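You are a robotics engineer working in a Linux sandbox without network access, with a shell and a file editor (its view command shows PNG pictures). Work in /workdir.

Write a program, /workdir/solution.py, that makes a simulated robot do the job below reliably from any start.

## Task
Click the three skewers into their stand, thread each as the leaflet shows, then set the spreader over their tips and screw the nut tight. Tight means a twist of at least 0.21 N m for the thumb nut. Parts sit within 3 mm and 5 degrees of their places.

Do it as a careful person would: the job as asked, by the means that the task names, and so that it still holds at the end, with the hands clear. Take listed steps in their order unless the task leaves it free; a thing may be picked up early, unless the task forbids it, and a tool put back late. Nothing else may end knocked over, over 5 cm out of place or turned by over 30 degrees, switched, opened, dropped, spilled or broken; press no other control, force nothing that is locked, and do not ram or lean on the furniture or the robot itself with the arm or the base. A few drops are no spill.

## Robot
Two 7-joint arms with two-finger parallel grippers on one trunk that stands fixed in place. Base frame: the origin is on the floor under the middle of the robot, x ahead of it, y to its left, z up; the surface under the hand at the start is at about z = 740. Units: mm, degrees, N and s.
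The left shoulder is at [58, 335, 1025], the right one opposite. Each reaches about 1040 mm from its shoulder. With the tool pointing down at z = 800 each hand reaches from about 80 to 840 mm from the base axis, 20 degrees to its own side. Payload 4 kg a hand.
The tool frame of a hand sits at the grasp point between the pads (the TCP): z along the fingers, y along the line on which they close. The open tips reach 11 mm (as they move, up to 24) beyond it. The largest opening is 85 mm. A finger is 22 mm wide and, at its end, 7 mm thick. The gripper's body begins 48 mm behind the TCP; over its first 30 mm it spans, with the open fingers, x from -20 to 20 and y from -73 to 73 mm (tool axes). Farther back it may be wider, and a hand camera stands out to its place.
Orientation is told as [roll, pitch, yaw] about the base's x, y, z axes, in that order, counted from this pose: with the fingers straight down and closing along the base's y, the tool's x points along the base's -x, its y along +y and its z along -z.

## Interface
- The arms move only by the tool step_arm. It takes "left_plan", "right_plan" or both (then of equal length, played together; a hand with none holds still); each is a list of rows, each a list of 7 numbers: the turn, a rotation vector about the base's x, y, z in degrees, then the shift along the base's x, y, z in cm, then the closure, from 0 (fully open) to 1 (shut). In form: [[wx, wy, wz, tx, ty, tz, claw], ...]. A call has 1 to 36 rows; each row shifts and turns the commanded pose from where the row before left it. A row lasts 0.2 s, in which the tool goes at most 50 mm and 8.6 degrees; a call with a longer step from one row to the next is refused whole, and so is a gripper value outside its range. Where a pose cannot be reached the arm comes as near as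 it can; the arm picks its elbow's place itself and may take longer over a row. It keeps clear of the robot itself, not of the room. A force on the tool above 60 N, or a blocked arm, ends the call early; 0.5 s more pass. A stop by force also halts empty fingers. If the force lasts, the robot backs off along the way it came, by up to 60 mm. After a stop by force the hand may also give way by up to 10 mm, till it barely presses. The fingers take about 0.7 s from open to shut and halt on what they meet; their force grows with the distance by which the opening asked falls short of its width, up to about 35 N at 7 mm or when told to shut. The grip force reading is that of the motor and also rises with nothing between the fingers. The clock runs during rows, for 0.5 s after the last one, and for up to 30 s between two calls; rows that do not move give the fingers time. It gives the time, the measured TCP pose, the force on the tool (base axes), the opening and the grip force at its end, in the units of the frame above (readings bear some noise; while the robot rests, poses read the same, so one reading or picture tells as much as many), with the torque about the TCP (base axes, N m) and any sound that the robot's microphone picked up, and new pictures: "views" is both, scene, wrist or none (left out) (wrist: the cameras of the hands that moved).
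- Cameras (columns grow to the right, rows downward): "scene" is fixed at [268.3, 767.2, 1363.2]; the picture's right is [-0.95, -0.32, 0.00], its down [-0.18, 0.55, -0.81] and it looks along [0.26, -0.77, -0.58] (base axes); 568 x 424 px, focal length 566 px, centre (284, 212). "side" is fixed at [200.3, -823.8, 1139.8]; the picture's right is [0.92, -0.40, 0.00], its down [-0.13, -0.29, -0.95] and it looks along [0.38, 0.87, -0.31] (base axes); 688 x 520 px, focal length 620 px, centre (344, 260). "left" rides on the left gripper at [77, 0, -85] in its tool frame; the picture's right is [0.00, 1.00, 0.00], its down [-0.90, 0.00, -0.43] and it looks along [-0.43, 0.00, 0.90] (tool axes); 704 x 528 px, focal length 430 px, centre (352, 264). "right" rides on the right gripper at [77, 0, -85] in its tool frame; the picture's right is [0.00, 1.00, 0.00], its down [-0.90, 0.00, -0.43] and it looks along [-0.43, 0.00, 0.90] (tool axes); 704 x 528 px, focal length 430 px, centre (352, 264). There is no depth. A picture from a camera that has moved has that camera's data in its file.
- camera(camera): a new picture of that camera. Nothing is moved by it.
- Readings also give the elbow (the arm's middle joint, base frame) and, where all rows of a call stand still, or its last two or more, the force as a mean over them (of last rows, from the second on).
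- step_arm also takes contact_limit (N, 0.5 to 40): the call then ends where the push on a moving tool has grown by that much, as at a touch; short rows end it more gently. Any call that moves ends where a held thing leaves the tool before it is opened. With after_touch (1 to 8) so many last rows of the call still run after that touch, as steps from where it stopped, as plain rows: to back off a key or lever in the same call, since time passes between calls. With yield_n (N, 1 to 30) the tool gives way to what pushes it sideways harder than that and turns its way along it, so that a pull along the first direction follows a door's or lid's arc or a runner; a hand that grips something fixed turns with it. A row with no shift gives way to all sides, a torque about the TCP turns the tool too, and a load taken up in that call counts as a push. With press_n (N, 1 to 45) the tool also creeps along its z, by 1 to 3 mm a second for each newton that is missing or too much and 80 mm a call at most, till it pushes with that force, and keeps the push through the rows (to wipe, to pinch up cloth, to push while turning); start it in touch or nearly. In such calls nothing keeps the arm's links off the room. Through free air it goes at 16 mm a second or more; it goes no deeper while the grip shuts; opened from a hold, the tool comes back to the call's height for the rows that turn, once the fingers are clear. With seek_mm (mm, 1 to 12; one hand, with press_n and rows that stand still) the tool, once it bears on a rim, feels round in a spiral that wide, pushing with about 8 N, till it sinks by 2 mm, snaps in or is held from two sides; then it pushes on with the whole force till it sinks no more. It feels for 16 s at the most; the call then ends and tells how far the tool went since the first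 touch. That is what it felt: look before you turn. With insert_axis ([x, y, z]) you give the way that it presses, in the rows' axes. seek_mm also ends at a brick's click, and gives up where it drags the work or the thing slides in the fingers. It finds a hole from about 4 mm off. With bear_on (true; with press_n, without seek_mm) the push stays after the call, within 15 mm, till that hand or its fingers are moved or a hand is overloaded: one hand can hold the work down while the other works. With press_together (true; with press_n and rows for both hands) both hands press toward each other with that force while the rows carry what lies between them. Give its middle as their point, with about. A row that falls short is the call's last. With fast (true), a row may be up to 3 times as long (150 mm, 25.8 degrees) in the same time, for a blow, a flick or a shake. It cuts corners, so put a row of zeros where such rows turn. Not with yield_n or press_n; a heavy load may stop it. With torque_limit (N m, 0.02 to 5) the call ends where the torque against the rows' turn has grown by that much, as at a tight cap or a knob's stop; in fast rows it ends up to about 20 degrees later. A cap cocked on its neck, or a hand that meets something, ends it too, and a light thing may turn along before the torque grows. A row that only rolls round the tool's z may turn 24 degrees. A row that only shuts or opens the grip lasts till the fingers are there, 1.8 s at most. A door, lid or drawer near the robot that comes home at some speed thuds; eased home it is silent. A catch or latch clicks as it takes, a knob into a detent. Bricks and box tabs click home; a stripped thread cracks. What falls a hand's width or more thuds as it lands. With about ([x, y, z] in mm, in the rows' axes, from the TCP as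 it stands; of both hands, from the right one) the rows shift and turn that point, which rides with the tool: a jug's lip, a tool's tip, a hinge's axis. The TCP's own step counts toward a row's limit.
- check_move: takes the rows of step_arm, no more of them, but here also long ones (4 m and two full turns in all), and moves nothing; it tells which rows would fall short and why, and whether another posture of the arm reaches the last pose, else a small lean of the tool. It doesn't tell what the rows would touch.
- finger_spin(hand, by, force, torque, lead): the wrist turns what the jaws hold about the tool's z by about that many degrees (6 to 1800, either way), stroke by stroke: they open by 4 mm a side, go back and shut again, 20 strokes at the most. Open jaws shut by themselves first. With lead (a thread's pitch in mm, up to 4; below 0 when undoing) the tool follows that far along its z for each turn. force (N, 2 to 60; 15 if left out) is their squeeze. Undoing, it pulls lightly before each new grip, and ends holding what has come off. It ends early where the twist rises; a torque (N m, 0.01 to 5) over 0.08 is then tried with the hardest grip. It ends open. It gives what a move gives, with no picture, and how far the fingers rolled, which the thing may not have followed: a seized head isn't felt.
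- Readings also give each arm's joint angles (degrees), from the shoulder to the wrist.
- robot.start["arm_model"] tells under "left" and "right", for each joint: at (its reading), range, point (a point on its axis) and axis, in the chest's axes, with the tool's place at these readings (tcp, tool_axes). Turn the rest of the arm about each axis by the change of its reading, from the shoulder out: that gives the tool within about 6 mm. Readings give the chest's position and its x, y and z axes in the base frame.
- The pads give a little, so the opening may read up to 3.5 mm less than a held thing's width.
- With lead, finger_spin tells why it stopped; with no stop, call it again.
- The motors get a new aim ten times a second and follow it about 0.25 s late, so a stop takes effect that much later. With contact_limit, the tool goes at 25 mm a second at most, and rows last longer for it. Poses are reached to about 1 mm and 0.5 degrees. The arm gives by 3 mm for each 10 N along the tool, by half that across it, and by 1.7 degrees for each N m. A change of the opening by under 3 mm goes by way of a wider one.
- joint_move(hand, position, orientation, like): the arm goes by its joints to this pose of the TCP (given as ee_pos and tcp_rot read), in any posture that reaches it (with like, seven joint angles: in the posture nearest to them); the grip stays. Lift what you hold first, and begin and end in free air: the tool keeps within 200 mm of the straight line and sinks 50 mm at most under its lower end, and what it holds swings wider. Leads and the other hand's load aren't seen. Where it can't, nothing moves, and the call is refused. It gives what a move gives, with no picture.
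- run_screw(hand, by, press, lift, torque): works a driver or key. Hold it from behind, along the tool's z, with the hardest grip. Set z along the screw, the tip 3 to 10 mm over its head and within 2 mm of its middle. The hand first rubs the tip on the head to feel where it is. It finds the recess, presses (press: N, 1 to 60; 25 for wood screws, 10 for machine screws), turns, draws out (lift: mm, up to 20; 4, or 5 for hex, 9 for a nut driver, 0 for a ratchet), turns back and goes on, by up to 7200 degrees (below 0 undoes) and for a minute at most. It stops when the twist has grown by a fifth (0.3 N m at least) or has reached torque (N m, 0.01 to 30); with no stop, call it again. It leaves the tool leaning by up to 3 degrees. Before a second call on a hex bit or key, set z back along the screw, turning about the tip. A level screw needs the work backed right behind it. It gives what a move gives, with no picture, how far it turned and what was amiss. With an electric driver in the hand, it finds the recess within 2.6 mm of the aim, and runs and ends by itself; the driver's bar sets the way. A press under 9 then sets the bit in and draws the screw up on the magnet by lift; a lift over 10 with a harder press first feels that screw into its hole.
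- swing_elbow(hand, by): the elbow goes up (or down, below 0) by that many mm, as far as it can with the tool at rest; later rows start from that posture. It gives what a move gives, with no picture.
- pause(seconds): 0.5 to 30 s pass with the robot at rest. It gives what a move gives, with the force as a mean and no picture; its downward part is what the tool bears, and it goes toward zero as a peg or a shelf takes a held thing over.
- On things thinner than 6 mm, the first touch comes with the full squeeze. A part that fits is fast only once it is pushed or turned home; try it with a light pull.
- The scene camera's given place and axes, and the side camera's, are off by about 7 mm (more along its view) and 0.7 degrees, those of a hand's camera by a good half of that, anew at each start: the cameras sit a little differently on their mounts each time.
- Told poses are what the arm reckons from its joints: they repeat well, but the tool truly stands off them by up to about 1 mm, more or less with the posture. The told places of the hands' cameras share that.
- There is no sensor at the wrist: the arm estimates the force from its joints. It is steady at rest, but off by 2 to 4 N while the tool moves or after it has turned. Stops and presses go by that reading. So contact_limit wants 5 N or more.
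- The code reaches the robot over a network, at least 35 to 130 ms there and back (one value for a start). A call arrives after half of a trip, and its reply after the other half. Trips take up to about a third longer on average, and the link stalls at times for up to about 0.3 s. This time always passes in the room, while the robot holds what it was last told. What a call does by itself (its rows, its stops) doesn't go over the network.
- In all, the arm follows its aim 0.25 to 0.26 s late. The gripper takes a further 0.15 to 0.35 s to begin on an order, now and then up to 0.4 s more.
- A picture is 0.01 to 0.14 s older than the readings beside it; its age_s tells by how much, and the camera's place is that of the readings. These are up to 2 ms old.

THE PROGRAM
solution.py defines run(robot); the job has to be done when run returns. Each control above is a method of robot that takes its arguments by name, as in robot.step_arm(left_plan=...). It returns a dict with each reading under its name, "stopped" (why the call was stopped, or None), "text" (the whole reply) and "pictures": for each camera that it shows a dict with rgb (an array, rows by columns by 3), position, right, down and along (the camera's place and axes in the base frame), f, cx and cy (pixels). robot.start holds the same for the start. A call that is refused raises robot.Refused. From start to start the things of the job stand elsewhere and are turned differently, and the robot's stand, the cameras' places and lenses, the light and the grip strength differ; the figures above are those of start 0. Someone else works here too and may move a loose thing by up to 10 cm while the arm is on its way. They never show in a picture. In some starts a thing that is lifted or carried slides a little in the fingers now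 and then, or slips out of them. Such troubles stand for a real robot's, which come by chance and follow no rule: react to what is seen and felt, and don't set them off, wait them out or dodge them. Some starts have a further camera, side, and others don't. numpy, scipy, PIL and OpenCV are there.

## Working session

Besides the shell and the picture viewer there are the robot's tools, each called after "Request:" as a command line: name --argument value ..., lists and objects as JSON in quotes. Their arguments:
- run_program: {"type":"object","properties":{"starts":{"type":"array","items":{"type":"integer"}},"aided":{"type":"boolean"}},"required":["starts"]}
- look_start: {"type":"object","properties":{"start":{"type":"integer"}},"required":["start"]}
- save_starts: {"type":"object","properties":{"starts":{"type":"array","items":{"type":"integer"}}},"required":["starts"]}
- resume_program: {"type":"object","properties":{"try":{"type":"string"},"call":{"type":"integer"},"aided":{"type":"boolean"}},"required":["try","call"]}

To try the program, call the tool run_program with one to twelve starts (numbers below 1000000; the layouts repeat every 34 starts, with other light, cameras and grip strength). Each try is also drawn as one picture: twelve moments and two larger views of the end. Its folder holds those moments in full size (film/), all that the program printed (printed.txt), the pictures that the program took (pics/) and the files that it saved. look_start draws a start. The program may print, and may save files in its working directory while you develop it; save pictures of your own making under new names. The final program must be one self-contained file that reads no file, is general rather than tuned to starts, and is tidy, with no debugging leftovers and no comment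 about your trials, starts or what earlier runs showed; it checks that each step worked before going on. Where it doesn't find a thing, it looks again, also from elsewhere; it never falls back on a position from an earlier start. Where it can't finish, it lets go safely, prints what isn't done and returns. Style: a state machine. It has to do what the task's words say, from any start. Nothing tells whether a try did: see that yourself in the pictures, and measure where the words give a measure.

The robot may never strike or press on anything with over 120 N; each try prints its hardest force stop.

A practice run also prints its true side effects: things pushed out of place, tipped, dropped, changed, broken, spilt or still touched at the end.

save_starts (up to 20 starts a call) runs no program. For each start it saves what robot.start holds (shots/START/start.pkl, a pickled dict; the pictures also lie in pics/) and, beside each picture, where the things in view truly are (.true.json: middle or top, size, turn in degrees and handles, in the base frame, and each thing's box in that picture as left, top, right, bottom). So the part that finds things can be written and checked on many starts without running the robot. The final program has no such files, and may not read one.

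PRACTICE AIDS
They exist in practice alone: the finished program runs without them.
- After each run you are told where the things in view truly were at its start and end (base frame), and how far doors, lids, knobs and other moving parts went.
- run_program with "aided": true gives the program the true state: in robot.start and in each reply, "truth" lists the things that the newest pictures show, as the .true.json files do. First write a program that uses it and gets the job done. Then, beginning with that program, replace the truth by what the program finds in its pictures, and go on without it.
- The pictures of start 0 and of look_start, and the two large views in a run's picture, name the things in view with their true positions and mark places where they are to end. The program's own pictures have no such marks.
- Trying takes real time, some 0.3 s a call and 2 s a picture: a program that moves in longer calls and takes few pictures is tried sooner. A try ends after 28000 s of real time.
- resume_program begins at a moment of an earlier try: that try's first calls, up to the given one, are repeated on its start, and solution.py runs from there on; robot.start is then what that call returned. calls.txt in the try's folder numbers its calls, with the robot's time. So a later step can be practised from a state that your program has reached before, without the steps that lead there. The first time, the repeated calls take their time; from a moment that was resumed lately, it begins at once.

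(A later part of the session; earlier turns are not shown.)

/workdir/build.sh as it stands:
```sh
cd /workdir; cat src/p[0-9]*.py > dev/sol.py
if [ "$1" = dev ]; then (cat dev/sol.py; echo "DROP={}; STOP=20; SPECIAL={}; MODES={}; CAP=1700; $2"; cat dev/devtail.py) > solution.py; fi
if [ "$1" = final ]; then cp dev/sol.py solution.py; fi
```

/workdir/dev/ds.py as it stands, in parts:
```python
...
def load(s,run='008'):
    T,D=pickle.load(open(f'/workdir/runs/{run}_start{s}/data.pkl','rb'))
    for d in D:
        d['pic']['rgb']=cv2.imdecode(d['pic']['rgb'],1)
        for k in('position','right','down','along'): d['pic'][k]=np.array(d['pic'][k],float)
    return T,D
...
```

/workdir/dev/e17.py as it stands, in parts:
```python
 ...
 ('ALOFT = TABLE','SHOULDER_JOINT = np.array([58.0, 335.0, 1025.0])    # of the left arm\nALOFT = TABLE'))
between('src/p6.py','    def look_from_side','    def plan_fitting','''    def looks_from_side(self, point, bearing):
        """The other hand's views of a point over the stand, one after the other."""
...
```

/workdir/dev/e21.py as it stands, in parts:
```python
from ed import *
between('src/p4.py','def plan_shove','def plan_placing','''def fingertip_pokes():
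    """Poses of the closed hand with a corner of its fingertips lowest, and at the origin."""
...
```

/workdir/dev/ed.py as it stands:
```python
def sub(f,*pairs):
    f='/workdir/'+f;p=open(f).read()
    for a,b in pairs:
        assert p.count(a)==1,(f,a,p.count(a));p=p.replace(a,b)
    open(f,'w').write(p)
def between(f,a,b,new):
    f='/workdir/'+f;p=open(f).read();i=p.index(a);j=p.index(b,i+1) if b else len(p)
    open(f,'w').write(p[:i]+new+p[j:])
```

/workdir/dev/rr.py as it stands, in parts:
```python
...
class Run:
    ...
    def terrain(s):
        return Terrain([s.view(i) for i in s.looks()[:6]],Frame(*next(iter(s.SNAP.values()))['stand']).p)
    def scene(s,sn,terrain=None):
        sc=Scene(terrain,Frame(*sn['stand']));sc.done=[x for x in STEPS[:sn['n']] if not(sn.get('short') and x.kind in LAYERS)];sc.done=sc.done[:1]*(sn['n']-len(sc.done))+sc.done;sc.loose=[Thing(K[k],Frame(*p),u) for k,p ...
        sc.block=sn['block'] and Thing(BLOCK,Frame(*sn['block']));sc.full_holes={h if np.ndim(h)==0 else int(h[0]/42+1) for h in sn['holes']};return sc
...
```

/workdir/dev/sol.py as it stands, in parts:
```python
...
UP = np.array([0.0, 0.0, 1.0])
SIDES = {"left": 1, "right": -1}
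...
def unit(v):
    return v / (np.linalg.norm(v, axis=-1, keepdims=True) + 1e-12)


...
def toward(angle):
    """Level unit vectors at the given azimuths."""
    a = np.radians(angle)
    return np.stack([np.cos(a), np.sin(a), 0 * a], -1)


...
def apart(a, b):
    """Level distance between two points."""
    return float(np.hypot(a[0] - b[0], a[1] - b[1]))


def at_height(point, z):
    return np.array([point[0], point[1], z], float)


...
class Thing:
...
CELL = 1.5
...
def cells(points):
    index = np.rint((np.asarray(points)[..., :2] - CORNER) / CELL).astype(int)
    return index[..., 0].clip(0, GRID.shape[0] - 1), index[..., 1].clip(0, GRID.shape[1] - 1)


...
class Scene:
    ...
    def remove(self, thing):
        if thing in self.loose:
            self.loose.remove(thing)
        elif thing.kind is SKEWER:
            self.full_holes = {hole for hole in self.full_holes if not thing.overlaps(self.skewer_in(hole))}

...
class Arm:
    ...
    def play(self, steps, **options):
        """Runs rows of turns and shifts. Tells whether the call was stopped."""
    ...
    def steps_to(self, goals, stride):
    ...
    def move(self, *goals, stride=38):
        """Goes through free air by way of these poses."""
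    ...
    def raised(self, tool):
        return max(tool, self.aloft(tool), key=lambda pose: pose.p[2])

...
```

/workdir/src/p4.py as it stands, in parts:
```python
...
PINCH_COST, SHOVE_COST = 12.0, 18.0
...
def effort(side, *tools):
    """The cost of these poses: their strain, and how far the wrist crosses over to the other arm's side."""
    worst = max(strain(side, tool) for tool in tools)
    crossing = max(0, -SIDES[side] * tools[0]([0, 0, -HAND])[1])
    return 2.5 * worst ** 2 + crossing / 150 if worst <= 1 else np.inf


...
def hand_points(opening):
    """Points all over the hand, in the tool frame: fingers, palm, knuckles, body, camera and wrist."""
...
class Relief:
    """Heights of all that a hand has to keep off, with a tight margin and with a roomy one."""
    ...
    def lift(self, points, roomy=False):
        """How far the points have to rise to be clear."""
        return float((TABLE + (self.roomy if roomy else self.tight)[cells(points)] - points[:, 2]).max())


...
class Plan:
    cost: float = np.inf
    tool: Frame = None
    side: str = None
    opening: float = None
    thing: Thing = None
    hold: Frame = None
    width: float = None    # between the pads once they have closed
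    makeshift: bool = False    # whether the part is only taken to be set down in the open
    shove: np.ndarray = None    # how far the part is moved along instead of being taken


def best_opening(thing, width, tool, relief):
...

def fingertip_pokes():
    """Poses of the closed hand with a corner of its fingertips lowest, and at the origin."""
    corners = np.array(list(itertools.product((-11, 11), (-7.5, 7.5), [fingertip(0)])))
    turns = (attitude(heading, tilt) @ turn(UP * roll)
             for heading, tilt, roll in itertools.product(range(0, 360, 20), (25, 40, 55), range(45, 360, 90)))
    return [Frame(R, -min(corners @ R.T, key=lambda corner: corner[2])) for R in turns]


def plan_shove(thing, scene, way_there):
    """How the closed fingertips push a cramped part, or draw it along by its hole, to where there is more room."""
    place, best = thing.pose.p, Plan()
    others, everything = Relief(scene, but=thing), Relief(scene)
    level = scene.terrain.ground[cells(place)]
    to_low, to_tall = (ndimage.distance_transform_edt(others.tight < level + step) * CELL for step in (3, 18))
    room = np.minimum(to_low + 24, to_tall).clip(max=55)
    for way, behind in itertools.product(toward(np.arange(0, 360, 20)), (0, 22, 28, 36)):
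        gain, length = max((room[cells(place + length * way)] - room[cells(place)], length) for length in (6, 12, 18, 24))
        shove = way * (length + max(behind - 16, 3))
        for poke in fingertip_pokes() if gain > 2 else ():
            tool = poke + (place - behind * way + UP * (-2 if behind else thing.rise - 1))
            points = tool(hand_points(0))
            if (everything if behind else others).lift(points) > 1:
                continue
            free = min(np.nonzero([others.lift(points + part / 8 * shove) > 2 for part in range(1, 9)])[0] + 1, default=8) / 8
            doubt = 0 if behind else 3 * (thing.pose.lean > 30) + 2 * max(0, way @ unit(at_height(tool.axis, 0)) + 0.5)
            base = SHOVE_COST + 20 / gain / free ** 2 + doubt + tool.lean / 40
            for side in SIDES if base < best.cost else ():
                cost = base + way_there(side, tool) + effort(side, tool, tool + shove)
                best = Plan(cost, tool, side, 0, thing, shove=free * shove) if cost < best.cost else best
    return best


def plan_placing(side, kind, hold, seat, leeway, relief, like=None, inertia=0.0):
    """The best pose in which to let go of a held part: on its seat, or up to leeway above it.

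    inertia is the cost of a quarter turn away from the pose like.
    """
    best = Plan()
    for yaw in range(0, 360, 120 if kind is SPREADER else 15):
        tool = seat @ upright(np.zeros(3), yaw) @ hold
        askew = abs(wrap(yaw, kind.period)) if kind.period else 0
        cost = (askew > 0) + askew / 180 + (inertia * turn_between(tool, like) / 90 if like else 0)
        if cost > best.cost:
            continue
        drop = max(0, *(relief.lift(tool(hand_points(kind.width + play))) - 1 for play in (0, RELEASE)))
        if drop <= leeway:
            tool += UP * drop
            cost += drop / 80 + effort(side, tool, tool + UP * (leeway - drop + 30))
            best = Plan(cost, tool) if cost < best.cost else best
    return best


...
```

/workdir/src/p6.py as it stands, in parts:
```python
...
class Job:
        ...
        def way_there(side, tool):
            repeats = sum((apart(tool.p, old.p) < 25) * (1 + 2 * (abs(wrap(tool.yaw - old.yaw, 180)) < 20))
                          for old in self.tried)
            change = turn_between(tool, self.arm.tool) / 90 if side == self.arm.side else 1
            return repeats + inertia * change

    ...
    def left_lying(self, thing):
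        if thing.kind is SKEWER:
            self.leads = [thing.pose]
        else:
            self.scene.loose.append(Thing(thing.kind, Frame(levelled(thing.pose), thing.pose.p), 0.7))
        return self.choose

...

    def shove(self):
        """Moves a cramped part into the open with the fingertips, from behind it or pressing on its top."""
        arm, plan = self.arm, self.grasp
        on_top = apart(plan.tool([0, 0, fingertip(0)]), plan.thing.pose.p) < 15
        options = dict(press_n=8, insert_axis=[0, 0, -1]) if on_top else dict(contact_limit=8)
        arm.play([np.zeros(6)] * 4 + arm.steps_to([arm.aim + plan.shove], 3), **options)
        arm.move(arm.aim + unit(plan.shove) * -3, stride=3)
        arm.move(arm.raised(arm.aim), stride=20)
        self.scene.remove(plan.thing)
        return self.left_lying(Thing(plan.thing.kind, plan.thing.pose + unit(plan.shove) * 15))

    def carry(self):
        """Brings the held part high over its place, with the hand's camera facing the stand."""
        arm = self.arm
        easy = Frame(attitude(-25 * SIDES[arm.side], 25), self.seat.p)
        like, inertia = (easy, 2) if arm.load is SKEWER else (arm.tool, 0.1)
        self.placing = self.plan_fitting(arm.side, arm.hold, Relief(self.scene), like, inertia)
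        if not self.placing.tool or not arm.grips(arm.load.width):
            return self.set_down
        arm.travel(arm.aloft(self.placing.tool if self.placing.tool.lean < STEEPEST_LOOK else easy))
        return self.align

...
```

```bash
cd /workdir; sed -n 331,640p src/p3.py
```

```text
    def place_dish(self, dish):
        self.ground = np.maximum(self.boards, np.float32(DISH_FLOOR * within(dish, 85)))
        rim = np.float32(14 * (within(dish, 86) & ~within(dish, 78)))
        self.heights = np.maximum.reduce([self.ground, rim, self.clutter * self.foreign])


@functools.cache
def resting_turns(kind, tumbled):
    """The ways a part may be turned: about the plumb line or, if it has tumbled, about any axis."""
    step = {SPREADER: 6, BLOCK: 5}.get(kind, 30 if tumbled else 15)
    spins = [turn(UP * yaw) for yaw in np.arange(0, kind.period or 1, step)]
    leans = (0,) if not tumbled else (0, 12, 180) if kind is SPREADER else range(0, 181 if kind in (SHRIMP, NUT) else 91, 30)
    return [turn(toward(a) * lean) @ spin for lean in leans for spin in spins
            for a in np.linspace(0, 360, 1 + int(15 * np.sin(np.radians(lean))), endpoint=False)]


def resting_poses(view, kind, point, terrain, tumbled=False):
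    """The likeliest poses of a part on the ground, whose coloured patch is seen toward a point."""
    poses = []
    for R in resting_turns(kind, tumbled):
        height = TABLE + terrain.ground[cells(point)] - ((kind.shape - kind.mark_at) @ R[2]).min()
        mark = view.eye + (point - view.eye) * (height - view.eye[2]) / (point[2] - view.eye[2])
        poses.append(Frame(R, mark - R @ kind.mark_at))
    return likeliest(view, kind.outline, poses, 16.2 if kind is BLOCK else 10.8, 5 if tumbled else 2)


def window_of(view, allowed):
    """The part of the grid round the allowed cells that a view shows."""
    inside = np.nonzero(allowed[::8, ::8] & view.shows(GRID[::8, ::8]))
    return tuple(slice(max(8 * min(i, default=0) - 60, 0), 8 * max(i, default=0) + 60) for i in inside)


def spot(view, kinds, terrain, allowed, expected=()):
    """The parts of these kinds that a view shows within the allowed cells, by their colour or where they are expected.

    Parts of the first kind are also known when they have tumbled.
    """
    window = window_of(view, allowed)
    level = GRID[window] + UP * 14
    seen, colours = view.shows(level), view.colours(level).transpose(2, 0, 1)
    things = []
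    for kind in kinds:
        mask = seen & kind.colour(*colours)
        score = share(mask, disc(kind.mark[0])) - share(mask, disc(kind.mark[1] + 5, kind.mark[1]))
        score = cv2.GaussianBlur(score, (0, 0), 2)
        peaks = (score > 0.3) & (score == ndimage.maximum_filter(score, 21)) & allowed[window]
        points = list(level[peaks][np.argsort(-score[peaks])[:12]])
        marks = (thing.pose(kind.mark_at) for thing in expected if thing.kind is kind)
        points += [m for m in marks if allowed[cells(m)] and view.shows(m) and all(apart(m, p) > 5 for p in points)]
        for point in points:
            starts = functools.partial(resting_poses, view, kind, point, terrain)
            found = best_fit([view], kind.outline, starts(), [6, 6, 0.4, 1, 1, 20], 5 if kind is BLOCK else 3)
            if found.support < 0.85 and kind is kinds[0]:
                tipped = best_fit([view], kind.outline, starts(tumbled=True), [6, 6, 1, 15, 15, 20], 3)
                tipped.support -= 0.08
                found = max(found, tipped, key=lambda f: f.support)
            if found.merit > 0.56 and found.exposure > 0.45:
                things.append(Thing(kind, found.pose, found.merit))
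    return things


def tones(view, points):
    """Light, red and yellow at a grid of points, in steps that are plain to see."""
    light, red, yellow = view.colours(points).transpose(2, 0, 1)
    return np.dstack([np.log(light + 20) / 0.25, red / 0.2, yellow / 0.1])


def ridge(middle, left, right):
    """From 0 to 1, how far the middle tone stands out from those to both of its sides."""
    contrast = ((middle - left) * (middle - right)).sum(2).clip(0)
    return contrast / (contrast + 0.4)


def greyness(tone):
    return (3 - abs(tone * np.float32([0, 3.3, 1.7])).max(2)).clip(0.5, 1)


def spot_fallen_skewers(view, allowed):
    """Where skewers may lie about: thin grey lines of the right length."""
    window = window_of(view, allowed)
    level, scores = GRID[window] + UP * 12, []
    tone = tones(view, level)
    weight = view.shows(level) * greyness(tone)
    for angle in range(0, 180, 3):
        step = np.int32(np.rint(6 / CELL * toward(angle + 90)[:2]))
        marks = weight * ridge(tone, np.roll(tone, step, (0, 1)), np.roll(tone, -step, (0, 1)))
        scores.append(share(marks, bar(angle, 62)) - share(marks, bar(angle, 100, 72)))
    score, angles = np.max(scores, 0), 3 * np.argmax(scores, 0)
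    peaks = (score > 0.35) & (score == ndimage.maximum_filter(score, 41)) & allowed[window]
    return [Thing(SKEWER, Frame(swing(UP, toward(angle)), point), support)
            for point, angle, support in zip(level[peaks], angles[peaks], score[peaks])]


def distinct(things):
    """Keeps the clearest sighting of each spot."""
    kept = []
    for thing in sorted(things, key=lambda t: -t.merit):
        if not any(thing.overlaps(other) for other in kept):
            kept.append(thing)
    return kept


def measure(views, thing, terrain):
    """A loose part's exact pose from close views, the last of which counts most; None if it is not there."""
    kind, pose = thing.kind, thing.pose
    uneven = np.ptp(terrain.heights[cells(pose(1.2 * kind.shape))]) > 2
    if kind is not BLOCK and (uneven or pose.lean > 5 or thing.merit < 0.8):
        starts = [pose] + [Frame(turn(toward(a) * 16) @ levelled(pose), pose.p) for a in range(0, 360, 90)]
        for view in views if pose.lean > 5 or thing.merit < 0.8 else ():
            starts += resting_poses(view, kind, pose(kind.mark_at), terrain, tumbled=True)
        pose = best_fit(views, kind.outline, starts, [5, 5, 4, 12, 12, 15], 4).pose
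    if pose.lean < (3 if kind in (SPREADER, NUT) else 7 if uneven or kind is not SAUSAGE else 15):
        near = terrain.ground[cells(circle(pose.p, 5, 8)[0])]
        height = TABLE + near[abs(pose.p[2] - kind.height / 2 - TABLE - near).argmin()] + kind.height / 2
        height = height if pose.p[2] < height + 4 else pose.p[2]
        pose = Frame(levelled(pose), at_height(pose.p, height))
    found = fit(views[-1:], kind.outline, pose, [3, 3, 0.01, 0.01, 0.01, 10], (4, 3, 2, 1, 0.6))
    return found.pose if found.support > 0.45 else None


def rod_between(foot, point):
    return Frame(swing(UP, point - foot), (foot + point) / 2)


def rod_evidence(views, middles, axes, along, beside=4.5, dark=False):
    """For each of some rods, how clearly the views show a thin grey or dark line at these distances along it."""
    points, marks = middles[:, None] + along[:, None] * axes[:, None], []
    for view in views:
        side = beside * unit(np.cross(axes, middles - view.eye))[:, None]
        middle, left, right = (tones(view, points + way * side) for way in (0, 1, -1))
        shade = (np.percentile(left[..., 0], 70) - middle[..., 0]).clip(0, 1) if dark else greyness(middle)
        marks.append(np.where(view.shows(points), shade * ridge(middle, left, right), 0.1 if dark else 0.35))
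    return np.mean(marks, (0, 2))


def end_match(views, pose):
    """How well the views show a skewer's blunt foot and its tapering point near the ends of a pose."""
    heights = np.r_[np.linspace(-64.5, -52, 10), np.linspace(53, 65.5, 10)]
    flank = np.column_stack([heights, np.interp(heights, [52, 66], [2.5, 0.5])])
    sole = np.array([[-65.7, -1.2], [-65.7, 0], [-65.7, 1.2]])
    shifts, total = np.dstack(np.mgrid[-7:7.1:0.5, -1:1.1:0.25]), 0

    def edge(view, points, step):
        plane = np.array([pose.axis, unit(np.cross(pose.axis, pose.p - view.eye))])
        points = pose.p + (shifts.reshape(-1, 1, 2) + points) @ plane
        change = np.linalg.norm(tones(view, points + step @ plane) - tones(view, points - step @ plane), axis=2)
        return np.where(view.shows(points), change / (change + 2), 0.15).reshape(*shifts.shape[:2], -1)

    for view in views:
        sides = np.sqrt(edge(view, flank, [0, 0.7]) * edge(view, flank * [1, -1], [0, 0.7]))
        foot = sides[..., :10].sum(2) + edge(view, sole, [0.7, 0]).sum(2)
        total += foot.max(1) + sides[..., 10:].sum(2).max(1)
    return total.max()


def settled(ends, terrain):
    """A rod's ends, each raised or lowered by a few mm so that it rests on the terrain."""
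    shares = np.linspace([1, 0], [0, 1], 65)
    sunk = TABLE + terrain.heights[cells(shares @ ends)] + SKEWER.width / 2 - shares @ ends[:, 2]
    lifts = np.array(list(itertools.product(np.arange(-2.5, 3.1, 0.25), repeat=2)))
    return ends + UP * lifts[(lifts.sum(1) + 10 * (sunk - lifts @ shares.T).max(1).clip(0)).argmin(), :, None]


def measure_fallen(views, guess, terrain):
    """A fallen skewer's pose, by an ever narrower search round a guess; None if there is none."""
    ends, random = guess(SKEWER_ENDS), np.random.default_rng(0)
    for spread in (16, 12, 8, 5, 3, 2, 1.2, 0.7):
        count = int(300 * spread) + 300
        ends = np.resize(ends, (count, 2, 3)) + random.normal(0, spread, (count, 2, 3)) * [1, 1, 2]
        ends[..., 2] = TABLE + abs(ends[..., 2] - TABLE)
        axes = unit(ends[:, 1] - ends[:, 0])
        middles = ends.mean(1) + axes * random.normal(0, 3, (count, 1))
        score = rod_evidence(views, middles, axes, np.linspace(-64, 64, int(60 / spread) + 20))
        best = np.argsort(-score)[:count // 60]
        ends = middles[best, None] + axes[best, None] * SKEWER_ENDS[:, 2:]
    beyond = rod_evidence(views, middles[best], axes[best], np.r_[-95:-70, 70:95])
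    if score.max() < 0.5 or score.max() - beyond.mean() < 0.3:
        return None
    ends = np.median(ends, 0)
    ends = max(ends, ends[::-1], key=lambda pair: end_match(views, rod_between(*pair)))
    return rod_between(*settled(ends, terrain))


def measure_held(view, thing):
    """A part's exact pose between the fingers, where it may have slid or swung; None if it is not seen."""
    kind, pose = thing.kind, thing.pose
    axes = axes_about(pose.axis, view.tool.R[:, 1])
    twists = range(-36, 37, 4 if kind is SPREADER else 18) if kind.period else (0,)
    starts = [Frame(turn(pose.axis * twist) @ pose.R, pose.p) for twist in twists]
    kept = best_fit([view], kind.outline, starts, [3, 1, 0.02, 0.02, 0.02, 8], 4, axes)
    starts = [Frame(turn(axes[:, 1] * pitch) @ kept.pose.R, kept.pose.p - UP * sag)
              for pitch in (0, -25, 25) for sag in (0, 6)]
    slid = best_fit([view], kind.outline, starts, [4, 1, 4, 0.02, 12, 8], 4, axes)
    found = slid if slid.support > kept.support + 0.07 else kept
    return found.pose if found.support > 0.45 else None


class Scene:
    """What is known of the table: the terrain, the stand with the steps done, and the loose parts."""

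    def __init__(self, terrain, stand):
        self.terrain, self.stand = terrain, stand
        self.done, self.loose = [], []
        self.block, self.full_holes = None, {0, 1, 2}

    def skewer_in(self, hole):
        return Thing(SKEWER, upright(self.block.pose(BLOCK_HOLES[hole]) + UP * (SKEWER_LENGTH / 2 - BLOCK_DEPTH)))

    def things(self):
        return self.loose + ([self.block, *map(self.skewer_in, self.full_holes)] if self.block else [])

    def assembly(self):
        fitted = [part for step in self.done for part in Thing(step.kind, step.seat).convex_parts]
        return [self.stand(part) for part in STAND_PARTS + fitted]

    def solids(self, but=None):
        """The vertices of every part that stands on the terrain."""
        others = [t for t in self.things() if not (but and t.kind is but.kind and apart(t.pose.p, but.pose.p) < 5)]
        return self.assembly() + [thing.vertices for thing in others]

    def remove(self, thing):
        if thing in self.loose:
            self.loose.remove(thing)
        elif thing.kind is SKEWER:
            self.full_holes = {hole for hole in self.full_holes if not thing.overlaps(self.skewer_in(hole))}

    def review(self, views, area):
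        """Replaces what is remembered of an area by what the views show there."""
        allowed, expected, seen = area & ~self.terrain.foreign, [t for t in self.loose if t.merit > 0.68], []
        kinds = dict.fromkeys([step.kind for step in STEPS[len(self.done):] if step.kind is not SKEWER] + [BLOCK])
        for view in views:
            view.hide(*self.assembly())
            seen += spot(view, list(kinds), self.terrain, allowed, expected)
            self.loose = [t for t in self.loose if not (area[cells(t.vertices)] & view.shows(t.vertices)).all()]
        self.loose = [old for old in self.loose if not any(old.overlaps(new) for new in seen)]
        self.loose += distinct(thing for thing in seen if thing.kind is not BLOCK)
        for block in distinct(thing for thing in seen if thing.kind is BLOCK)[:1]:
            if self.block and abs(wrap(block.pose.yaw - self.block.pose.yaw)) > 90:
                block.pose = upright(block.pose.p, block.pose.yaw + 180)
            self.block = block

    def stray_skewers(self, views):
        """Notes skewers that have slipped back into the block, and gives the likeliest places of the missing ones."""
        if len(self.done) + len(self.full_holes) >= 3:
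            return []
        for view, hole in itertools.product(views, range(3) if self.block else ()):
            pose = self.skewer_in(hole).pose
            if view.shows(pose(SKEWER.shape)).mean() > 0.6 and angle_between(view.eye - pose.p, UP) > 15:
                if best_fit([view], shaft_outline(-38, 50), [pose], [2, 2, 0.01, 2, 2, 0.01], 3).support > 0.45:
                    self.full_holes.add(hole)
        for view in views:
            view.hide(*(self.skewer_in(hole).vertices for hole in self.full_holes))
        allowed = cv2.erode(np.uint8(within(self.stand.p, 380) & ~self.terrain.foreign), disc(6)) > 0
        return [lead.pose for lead in distinct(t for view in views for t in spot_fallen_skewers(view, allowed))[:2]]

    def sight_stand(self, view):
        """The stand's pose as a view shows it, or None. It is loose on the table and may have moved or turned."""
        old = self.stand
        kept = best_fit([view], stand_outline(self.done, dressed=True), [old], [4, 4, 0.3, 0.02, 0.02, 0.02])
        moved = fit_stand(view, self.done, old) or find_stand([view], self.done)
        if not moved:
            return None
        change = wrap(moved.pose.yaw - old.yaw, 120)
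        credible = moved.merit > kept.merit + 0.015 if abs(change) > 2.5 else len(self.done) <= 3
        pose = upright(moved.pose.p, old.yaw + change * credible)
        fine = fit([view], stand_outline(self.done), pose, [2, 2, 0.3, 0.02, 0.02, 0.02], (1.5, 1, 0.6))
        return upright(at_height(fine.pose.p, TABLE), pose.yaw)

    def track_stand(self, view):
        pose = self.sight_stand(view)
        if pose:
            self.stand = pose
            self.terrain.place_dish(pose.p)
        return pose is not None


def measure_skewer(views, scene, pose, tool):
    """A held skewer's pose from the other hand's views, which are tied to the stand; None if it is not seen."""
    for view in views:
        view.tool += scene.stand.p - (scene.sight_stand(view) or scene.stand).p
        view.develop()
        view.hide(*scene.assembly())
    axes, pads = axes_about(pose.axis, tool.R[:, 1]), pose.inverse()(tool([0, 0, 24]))[2]
    slides, slopes = np.mgrid[-11:11.1:0.7, -0.3:0.3:0.012].reshape(2, -1)
    ways = unit(pose.axis + np.outer(slopes, axes[:, 0]))
    middles = pose([0, 0, pads]) + np.outer(slides, axes[:, 0]) - pads * ways
    score = rod_evidence(views, middles, ways, np.linspace(-62, pads - 14, 50), beside=3.3, dark=True)
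    best = (score - abs(slides) / 160 - abs(slopes) / 4).argmax()
    start = Frame(swing(pose.axis, ways[best]) @ pose.R, middles[best])
    found = fit(views, shaft_outline(-62, pads - 14), start, [1, 0.01, 0.01, 0.01, 2, 0.01], (1.3, 1, 0.7), axes)
    return found.pose if found.support > 0.3 else None


def find_seated(view, scene, step):
    """The pose, in the stand's frame, of a step's part if the view shows it on its rod or in its socket; else None."""
    kind, stand = step.kind, scene.sight_stand(view) or scene.stand
    seat = stand @ step.seat
    yaws = np.arange(0, kind.period, 5 if kind is SPREADER else 30) if kind.period else [0]
    lifts = (0, 4, 8) if kind in (SPREADER, NUT) else (0,)
    starts = [upright(seat.p + UP * lift, seat.yaw + yaw) for yaw in yaws for lift in lifts]
    found = best_fit([view], kind.outline, starts, [1.5, 1.5, 2, 1, 1, 15], 3)
    if kind in LAYERS:
        top = found.pose(circle(UP * (kind.height / 2 - 1), 9.5, 36)[0])
        seen = found.support > 0.45 and kind.colour(*view.colours(top[None]).T).mean() > 0.05
    else:
        seen = found.support > 0.55 and -4 < found.pose.p[2] - seat.p[2] < max(lifts) + 4
    return stand.inverse() @ found.pose if seen and apart(found.pose.p, seat.p) < 5 else None
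```

```bash
cd /workdir/dev; cat t78.py two.sh ed.py; sed -n 1,60p t63.py
```

```text
from t62 import *
C=collections.Counter();tm=[]
def settle(sc,t,d):
    for k in range(12):
        t.pose=t.pose+d/12
        for it in range(3):
            V=sc.stand.inverse()(t.vertices);c=sc.stand.inverse()(t.pose.p);m=np.zeros(3)
            e=np.hypot(*V[V[:,2]<16,:2].T).max()-78
            if e>0: m-=e*unit(at_height(c,0))
            for q,r in [(np.zeros(3),6.5)]+[(s,9.5) for s in SOCKETS]:
                u=unit(at_height(c-q,0));e=r-((V-q)@u).min()
                if e>0: m+=e*u
            t.pose=t.pose+sc.stand.R@m
for idx,n,sc,t,p in cases(LAYERS+(NUT,)):
    if idx%4!=int(sys.argv[1]): continue
    job=jobof(sc);H=[]
    for k in range(5):
        t0=time.time();g=job.plan_taking([t],.2);tm.append(time.time()-t0);p=sc.stand.inverse()(t.pose.p)
        key='X' if not g.tool else 'shove' if g.shove is not None else 'pinch' if g.makeshift else 'grasp';H.append(f'r{np.hypot(*p[:2]):.0f}a{azimuth(p):.0f}')
        if key!='shove': break
        job.tried.append(g.tool);d=apart(g.tool([0,0,24]),t.pose.p);L=np.linalg.norm(g.shove)-(3 if d<15 else d-26);settle(sc,t,unit(g.shove)*max(L,0))
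    C[key,k]+=1
    if key in('X','shove'): print(key[0],t.kind.name[:3],n,f'l{t.pose.lean:.0f}',*H[:1],*H[1:][-1:],end=' | ',flush=True)
print(sorted(C.items()),np.mean(tm),max(tm))
cd /workdir/dev; export OMP_NUM_THREADS=1 OPENBLAS_NUM_THREADS=1; python "$@" 0 > /tmp/a0.txt 2>&1 & python "$@" 1 > /tmp/a1.txt 2>&1; wait; cat /tmp/a0.txt /tmp/a1.txt
def sub(f,*pairs):
    f='/workdir/'+f;p=open(f).read()
    for a,b in pairs:
        assert p.count(a)==1,(f,a,p.count(a));p=p.replace(a,b)
    open(f,'w').write(p)
def between(f,a,b,new):
    f='/workdir/'+f;p=open(f).read();i=p.index(a);j=p.index(b,i+1) if b else len(p)
    open(f,'w').write(p[:i]+new+p[j:])
from t62 import *
C=collections.Counter();tm=[]
for idx,n,sc,t,p in cases(LAYERS+(NUT,SPREADER)):
    if idx%4!=int(sys.argv[1]): continue
    t0=time.time();g=jobof(sc).plan_taking([t],.2);tm.append(time.time()-t0)
    key='X' if not g.tool else 'shove' if g.shove is not None else 'pinch' if g.makeshift else 'grasp';C[key]+=1;ex=''
    if key=='pinch':
        rel=Relief(sc);d=plan_setting_down(g.side,t.kind,g.hold,rel,free_spots(sc,rel,t.kind))
        ex=f'w{g.width} '+(f'down{angle_between((d.tool@g.hold.inverse()).axis,UP):.0f}' if d.tool else 'NODOWN')
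    if key=='shove': ex='d%.0f'%apart(g.tool([0,0,24]),t.pose.p)
    if key!='grasp': print(key[0],f'{t.kind.name[:3]} r{np.hypot(*p[:2]):.0f}a{wrap(azimuth(p),120):.0f}l{t.pose.lean:.0f} c{g.cost:.0f}',ex,end=' | ',flush=True)
print(C,np.mean(tm),max(tm))
```

```bash
cd /workdir; sh build.sh; cd dev; cat t62.py | head -40; sed -i 's/\*H\[:1\],\*H\[1:\]\[-1:\]/*H/' t78.py; time sh two.sh t78.py
```

```text
from rr import *
from scipy.spatial import ConvexHull
D=pickle.load(open('cache/drops.pkl','rb'))
def cases(kinds=LAYERS+(NUT,)):
    r=Run(272);ter=r.terrain();SN={sn['n']:sn for i,sn in r.at('align')}
    for idx,(n,R,p) in enumerate(D):
        if STEPS[n].kind not in kinds or np.hypot(*p[:2])>85: continue
        sc=r.scene(SN[n],ter);t=Thing(STEPS[n].kind,sc.stand@Frame(R,p));sc.loose.append(t);yield idx,n,sc,t,p
def clear3(P,cyl,rel):
    d=np.linalg.norm(P[:,None,:2]-cyl[:,:2],axis=2)-cyl[:,2]
    return not ((d<0)&(P[:,2:]>cyl[:,3])&(P[:,2:]<cyl[:,4])).any() and rel.lift(P)<=1
if __name__=='__main__':
  C=collections.Counter()
  for idx,n,sc,t,p in cases():
    if idx%4!=int(sys.argv[1]): continue
    rel=Relief(sc,but=t);g=plan_grasp(t,rel,lambda *a:0,lambda *a:0);got={'G1'} if g.tool else set()
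    cyl=np.array([[*v.mean(0)[:2],np.linalg.norm(v[:,:2]-v.mean(0)[:2],axis=1).max()+(3 if v[:,2].max()>860 else 0),v[:,2].min()-1,v[:,2].max()+2] for v in sc.assembly()])
    bare=copy.copy(sc);bare.assembly=lambda:[];rel0=Relief(bare,but=t)
    V=t.vertices-t.pose.p;H=ConvexHull(V).equations
    for h in range(0,360,15) if not got else ():
        d=toward(h+90);w=round(np.ptp(V@d));lump=NS(width=w)
        for du,dz in itertools.product((0,-8,8),(0,8)):
            q=toward(h)*du+UP*dz;s=-(H[:,:3]@q+H[:,3])
            if s.min()<2: continue
            c=H[:,:3]@d;a=np.where(c>.01,s/c,1e9).argmin();b=np.where(c<-.01,-s/c,1e9).argmin()
            if min(c[a],-c[b])<.9: continue
            for tilt,bite,depth in itertools.product(range(-60,61,15),(3,),(None,3)):
                if depth and not tilt: continue
                tool=upright(t.pose.p+q)@hold_at(lump,h,tilt,bite,depth);P=tool(hand_points(w+6))
                if not clear3(P,cyl,rel0) or min(strain(s_,tool) for s_ in SIDES)>1: continue
                if rel.lift(P)<=1: got.add('G2')
                for way in(1,-1):
                    if all(clear3(P+way*toward(h)*k,cyl,rel0) for k in(10,20)) and rel.lift(P+way*toward(h)*20)<=1: got.add('G3')
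                got.add('G4')
    if plan_drag(t,rel,sc.terrain.ground,lambda *a:0).tool: got.add('H')
    key=min(got,default='X');C[key]+=1
    if key in'HX': print(key,idx,f'{t.kind.name[:3]} r{np.hypot(*p[:2]):.0f} a{wrap(azimuth(p),120):.0f} l{t.pose.lean:.0f}',end=' | ',flush=True)
  print(C)
X oni 12 l0 r49a81 r26a62 | s oni 13 l0 r22a147 r23a150 r23a150 r23a150 r23a150 | s oni 14 l0 r22a-162 r22a-163 r22a-164 r23a-165 r23a-166 | s tom 16 l80 r70a140 r55a151 r40a155 r21a148 r28a91 | X nut 19 l28 r68a98 r57a90 r36a85 | [(('X', 1), 1), (('X', 2), 1), (('grasp', 0), 28), (('grasp', 1), 9), (('grasp', 2), 1), (('grasp', 3), 2), (('pinch', 0), 5), (('pinch', 1), 3), (('pinch', 3), 2), (('pinch', 4), 1), (('shove', 4), 3)] 1.3250059184461538 4.021578788757324
X pep 8 l67 r27a135 r26a93 r32a80 r53a63 r64a59 | s shr 10 l81 r16a178 r17a178 r17a178 r17a178 r17a178 | X oni 12 l0 r32a44 | s oni 13 l90 r26a7 r35a36 r35a36 r35a36 r35a36 | s oni 13 l90 r29a118 r34a98 r27a111 r26a138 r24a92 | X tom 15 l0 r68a-99 r64a-100 r55a-90 r30a-82 | s tom 16 l16 r25a108 r25a150 r25a150 r25a150 r25a150 | s tom 17 l83 r25a-128 r25a-91 r27a-87 r27a-87 r29a-83 | s tom 17 l80 r67a142 r58a149 r64a144 r55a154 r46a162 | X nut 19 l90 r35a94 | [(('X', 0), 2), (('X', 3), 1), (('X', 4), 1), (('grasp', 0), 20), (('grasp', 1), 7), (('grasp', 2), 2), (('pinch', 0), 7), (('pinch', 1), 5), (('pinch', 2), 4), (('shove', 4), 6)] 1.4443603298880838 3.4835569858551025
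real	2m42.661s
user	4m56.068s
sys	0m0.551s
```

```bash
cd /workdir/dev; cat > e22.py <<'EOF'
from ed import *
sub('src/p4.py',
("""    room = np.minimum(to_low + 24, to_tall).clip(max=55)
""","""    room = np.minimum(to_low + 24, to_tall).clip(max=55)
    room = (room - ndimage.distance_transform_edt(room < 31) * CELL) / 2
"""),
("def fingertip_pokes():","@functools.cache\ndef fingertip_pokes():"),
("if gain > 2 else","if gain > 1 else"))
EOF
python e22.py; cd ..; sh build.sh; cd dev; time sh two.sh t78.py
```

```text
s shr 11 l0 r34a-155 r34a-155 r34a-155 r34a-155 r34a-155 | X oni 13 l90 r48a154 r41a156 | s oni 13 l0 r22a147 r29a92 r29a92 r29a92 r29a92 | s oni 14 l0 r22a-162 r22a-163 r22a-164 r23a-166 r23a-167 | s tom 16 l80 r70a140 r55a151 r53a152 r29a163 r50a180 | X nut 19 l28 r68a98 r57a90 r36a85 | [(('X', 1), 1), (('X', 2), 1), (('grasp', 0), 28), (('grasp', 1), 10), (('grasp', 2), 1), (('grasp', 3), 1), (('pinch', 0), 5), (('pinch', 1), 2), (('pinch', 2), 1), (('pinch', 4), 2), (('shove', 4), 4)] 1.1947576859418083 2.912686347961426
s pep 8 l67 r27a135 r33a151 r33a151 r33a151 r33a151 | s shr 10 l81 r16a178 r17a178 r17a178 r17a178 r17a178 | X oni 12 l0 r32a44 | X oni 13 l90 r26a7 r35a36 | s oni 13 l90 r29a118 r34a98 r35a96 r35a95 r35a95 | s tom 15 l0 r68a-99 r64a-100 r55a-90 r43a-81 r21a-59 | s tom 16 l16 r25a108 r25a150 r25a150 r25a150 r25a150 | X tom 17 l83 r25a-128 r33a-91 r33a-89 | s tom 17 l80 r67a142 r64a139 r55a149 r51a152 r38a155 | X nut 19 l90 r35a94 | [(('X', 0), 2), (('X', 1), 1), (('X', 2), 1), (('grasp', 0), 20), (('grasp', 1), 7), (('grasp', 2), 2), (('pinch', 0), 7), (('pinch', 1), 5), (('pinch', 2), 4), (('shove', 4), 6)] 1.236594685968363 2.9243271350860596
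real	2m13.711s
user	4m15.463s
sys	0m0.414s
```

```bash
cd /workdir/dev; cat > e23.py <<'EOF'
from ed import *
between('src/p4.py','def plan_shove(','def plan_placing(','''def plan_shove(thing, scene, way_there):
    """How the closed fingertips push a cramped part, or draw it along by its hole, to where there is more room."""
    place, best, lengths = thing.pose.p, Plan(), np.arange(0, 28, 3)
    others, everything = Relief(scene, but=thing), Relief(scene)
    level = scene.terrain.ground[cells(place)]
    to_low, to_tall = (ndimage.distance_transform_edt(others.tight < level + step) * CELL for step in (3, 18))
    room = np.minimum(to_low + 24, to_tall).clip(max=55)
    room -= ndimage.distance_transform_edt(room < 31) * CELL
    for way, behind in itertools.product(toward(np.arange(0, 360, 20)), (0, 19, 24, 29, 34)):
        gains = room[cells(place + np.outer(lengths, way))] - room[cells(place)]
        for poke in fingertip_pokes() if gains.max() > 2 else ():
            tool = poke + (place - behind * way + UP * (-2 if behind else thing.rise - 1))
            points = tool(hand_points(0))
            if (everything if behind else others).lift(points) > 1:
                continue
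            free = np.cumprod([others.lift(points + length * way) < 2 for length in lengths])
            gain, length = max(zip(gains * free, lengths))
            doubt = behind / 50 if behind else 3 * (thing.pose.lean > 30) + max(0, 1 + 2 * way @ unit(at_height(tool.axis, 0)))
            base = SHOVE_COST + 40 / gain + doubt + tool.lean / 40 if gain > 2 else np.inf
            for side in SIDES if base < best.cost else ():
                cost = base + way_there(side, tool) + effort(side, tool, tool + length * way)
                if cost < best.cost:
                    best = Plan(cost, tool, side, 0, thing, shove=(length + 4) * way, by_hole=not behind)
    return best


''')
sub('src/p4.py',("""instead of being taken
""","""instead of being taken
    by_hole: bool = False    # whether it is moved by its hole rather than from behind
"""))
between('src/p6.py','    def shove(self):','    def carry(self):','''    def shove(self):
        """Moves a cramped part into the open with the fingertips."""
        arm, plan = self.arm, self.grasp
        options = dict(press_n=8, insert_axis=[0, 0, -1]) if plan.by_hole else dict(contact_limit=8)
        arm.play([np.zeros(6)] * 4 + arm.steps_to([arm.aim + plan.shove], 3), **options)
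        arm.move(arm.aim + unit(plan.shove) * -2, stride=2)
        arm.move(arm.raised(arm.aim), stride=20)
        self.scene.remove(plan.thing)
        return self.left_lying(Thing(plan.thing.kind, plan.thing.pose + 0.8 * plan.shove))

''')
EOF
python e23.py; cd ..; sh build.sh; cd dev; sed -i 's/L=np.linalg.norm(g.shove)-(3 if d<15 else d-26)/L=np.linalg.norm(g.shove)-(2 if g.by_hole else 4.5)/; s/job.tried.append(g.tool);/H[-1]+="h"*g.by_hole;job.tried.append(g.tool);/' t78.py; time sh two.sh t78.py
```

```text
X shr 9 l40 r25a79 | X shr 11 l0 r34a-155 | X oni 13 l90 r48a154 r43a155 | X oni 13 l0 r22a147 r29a94 | X oni 14 l0 r22a-162 r27a-102 r32a-88 | X tom 16 l80 r70a140 r65a140 r59a145 r49a151 | s tom 16 l67 r69a97 r66a100 r66a100 r66a100 r66a100 | X nut 19 l28 r68a98 r54a87 r47a82 | [(('X', 0), 2), (('X', 1), 2), (('X', 2), 2), (('X', 3), 1), (('grasp', 0), 28), (('grasp', 1), 9), (('grasp', 2), 2), (('pinch', 0), 5), (('pinch', 1), 3), (('pinch', 3), 1), (('shove', 4), 1)] 1.3195683766495099 3.5580832958221436
X pep 8 l67 r27a135 r32a149 | X shr 10 l81 r16a178 | X oni 12 l0 r32a44 | X oni 13 l90 r26a7 r33a32 | X oni 13 l90 r29a118 r32a140 | X tom 16 l16 r25a108 r24a143 | X tom 17 l83 r25a-128 r31a-94 | X nut 19 l90 r35a94 | [(('X', 0), 3), (('X', 1), 5), (('grasp', 0), 20), (('grasp', 1), 9), (('grasp', 2), 1), (('grasp', 4), 1), (('pinch', 0), 7), (('pinch', 1), 5), (('pinch', 2), 3), (('pinch', 3), 1)] 1.316370677412226 3.3036670684814453
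real	1m59.979s
user	3m56.051s
sys	0m0.467s
```

```bash
cd /workdir/dev; cat rr.py | head -50; cat > t79.py <<'EOF'
from rr import *
import glob
M=[]
for d in sorted(glob.glob('/workdir/runs/0*/rec.pkl')):
    try: REC,SNAP=pickle.load(open(d,'rb'))
    except Exception: continue
    if not SNAP: continue
    sn=SNAP[min(SNAP)]
    if 'loose' not in sn: continue
    L=[(apart(t[1][1],sn['stand'][1]),t[0],t[2],t[1][1]) for t in sn['loose']]
    good=[l for l in L if l[2]>.7];bad=[l for l in L if l[2]<=.7]
    M.append(max(l[0] for l in good))
    if bad: print(d.split('/')[-2],f'{M[-1]:.0f}',[(int(l[0]),l[1],round(l[2],2)) for l in bad])
print(np.sort(np.int32(M)))
EOF
python t79.py
```

```text
from tv import *
import glob,os,collections,sys
K={k.name:k for k in LAYERS+(NUT,SPREADER,BLOCK,SKEWER)}
class Run:
    def __init__(s,name):
        s.dir=glob.glob(f'/workdir/runs/*_start{name}')[-1] if isinstance(name,int) else name
        s.name=s.dir.split('start')[-1];s.REC,s.SNAP=pickle.load(open(s.dir+'/rec.pkl','rb'))
        s.files=dict(zip(s.looks(),sorted([f for f in glob.glob(s.dir+'/pics/*.png') if '/000_' not in f],key=lambda f:int(f.split('/')[-1].split('_')[0]))))
        s.cams={h:Camera(Frame(*m),g) for h,(m,g) in next(iter(s.SNAP.values()))['cams'].items()} if s.SNAP else None
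    def hand(s,i): k=s.REC[i][1];return k.get('hand') or ('left' if 'left_plan' in k else 'right')
    def view(s,i):
        r=s.REC[i][2];h=s.hand(i);p=dict(r['pictures'][h]);p['rgb']=cv2.imread(s.files[i])[:,:,::-1].copy()
        v=View(p,s.cams[h],toolof(r,h),r[h+'_opening']);v.i=i;v.truth=r.get('truth');v.tag=f'{s.name}#{i}';return v
    def looks(s,i=0,j=None): return [k for k in range(i+1,j or len(s.REC)) if s.REC[k][2]['pictures']]
    def at(s,state,kind=None):
        return [(i,sn) for (i,n),sn in s.SNAP.items() if n==state and (kind is None or sn['n']<20 and STEPS[sn['n']].kind is kind)]
    def snap(s,i): return [sn for (k,n),sn in s.SNAP.items() if k<i][-1]
    def terrain(s):
        return Terrain([s.view(i) for i in s.looks()[:6]],Frame(*next(iter(s.SNAP.values()))['stand']).p)
    def scene(s,sn,terrain=None):
        sc=Scene(terrain,Frame(*sn['stand']));sc.done=[x for x in STEPS[:sn['n']] if not(sn.get('short') and x.kind in LAYERS)];sc.done=sc.done[:1]*(sn['n']-len(sc.done))+sc.done;sc.loose=[Thing(K[k],Frame(*p),u) for k,p,u in sn['loose']]
        sc.block=sn['block'] and Thing(BLOCK,Frame(*sn['block']));sc.full_holes={h if np.ndim(h)==0 else int(h[0]/42+1) for h in sn['holes']};return sc
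def runs(pat='0*'):
    for d in sorted(glob.glob(f'/workdir/runs/{pat}_start*/rec.pkl')): yield Run(d[:-8])
def label(im,t): cv2.putText(im,t,(3,13),0,.45,(0,0,0),3);cv2.putText(im,t,(3,13),0,.45,(255,255,0),1);return im
from types import SimpleNamespace as NS
def jobof(sc,side='left'):
    job=Job.__new__(Job);job.scene=sc;job.tried=[];job.arm=NS(side=side,tool=looking_at(np.array([500,0,740.]),440));return job
010_start211 320 [(182, 'shrimp', np.float64(0.59)), (147, 'shrimp', np.float64(0.56))]
011_start219 337 [(235, 'spreader', np.float64(0.56))]
012_start239 359 [(228, 'shrimp', np.float64(0.68))]
014_start281 327 [(268, 'shrimp', np.float64(0.57))]
015_start325 330 [(512, 'sausage', np.float64(0.64))]
[228 229 292 304 320 321 326 326 327 328 328 329 329 329 330 330 331 331 331 332 336 336 338 339 340 343 345 346 346 346 348 350 350 356 356 356 356 358 359 359 361 362
 362 362 362 363 363 365 366 377 380 382 383 383 384 384 384 385 385 387 389 395 395 401 402 403]
```

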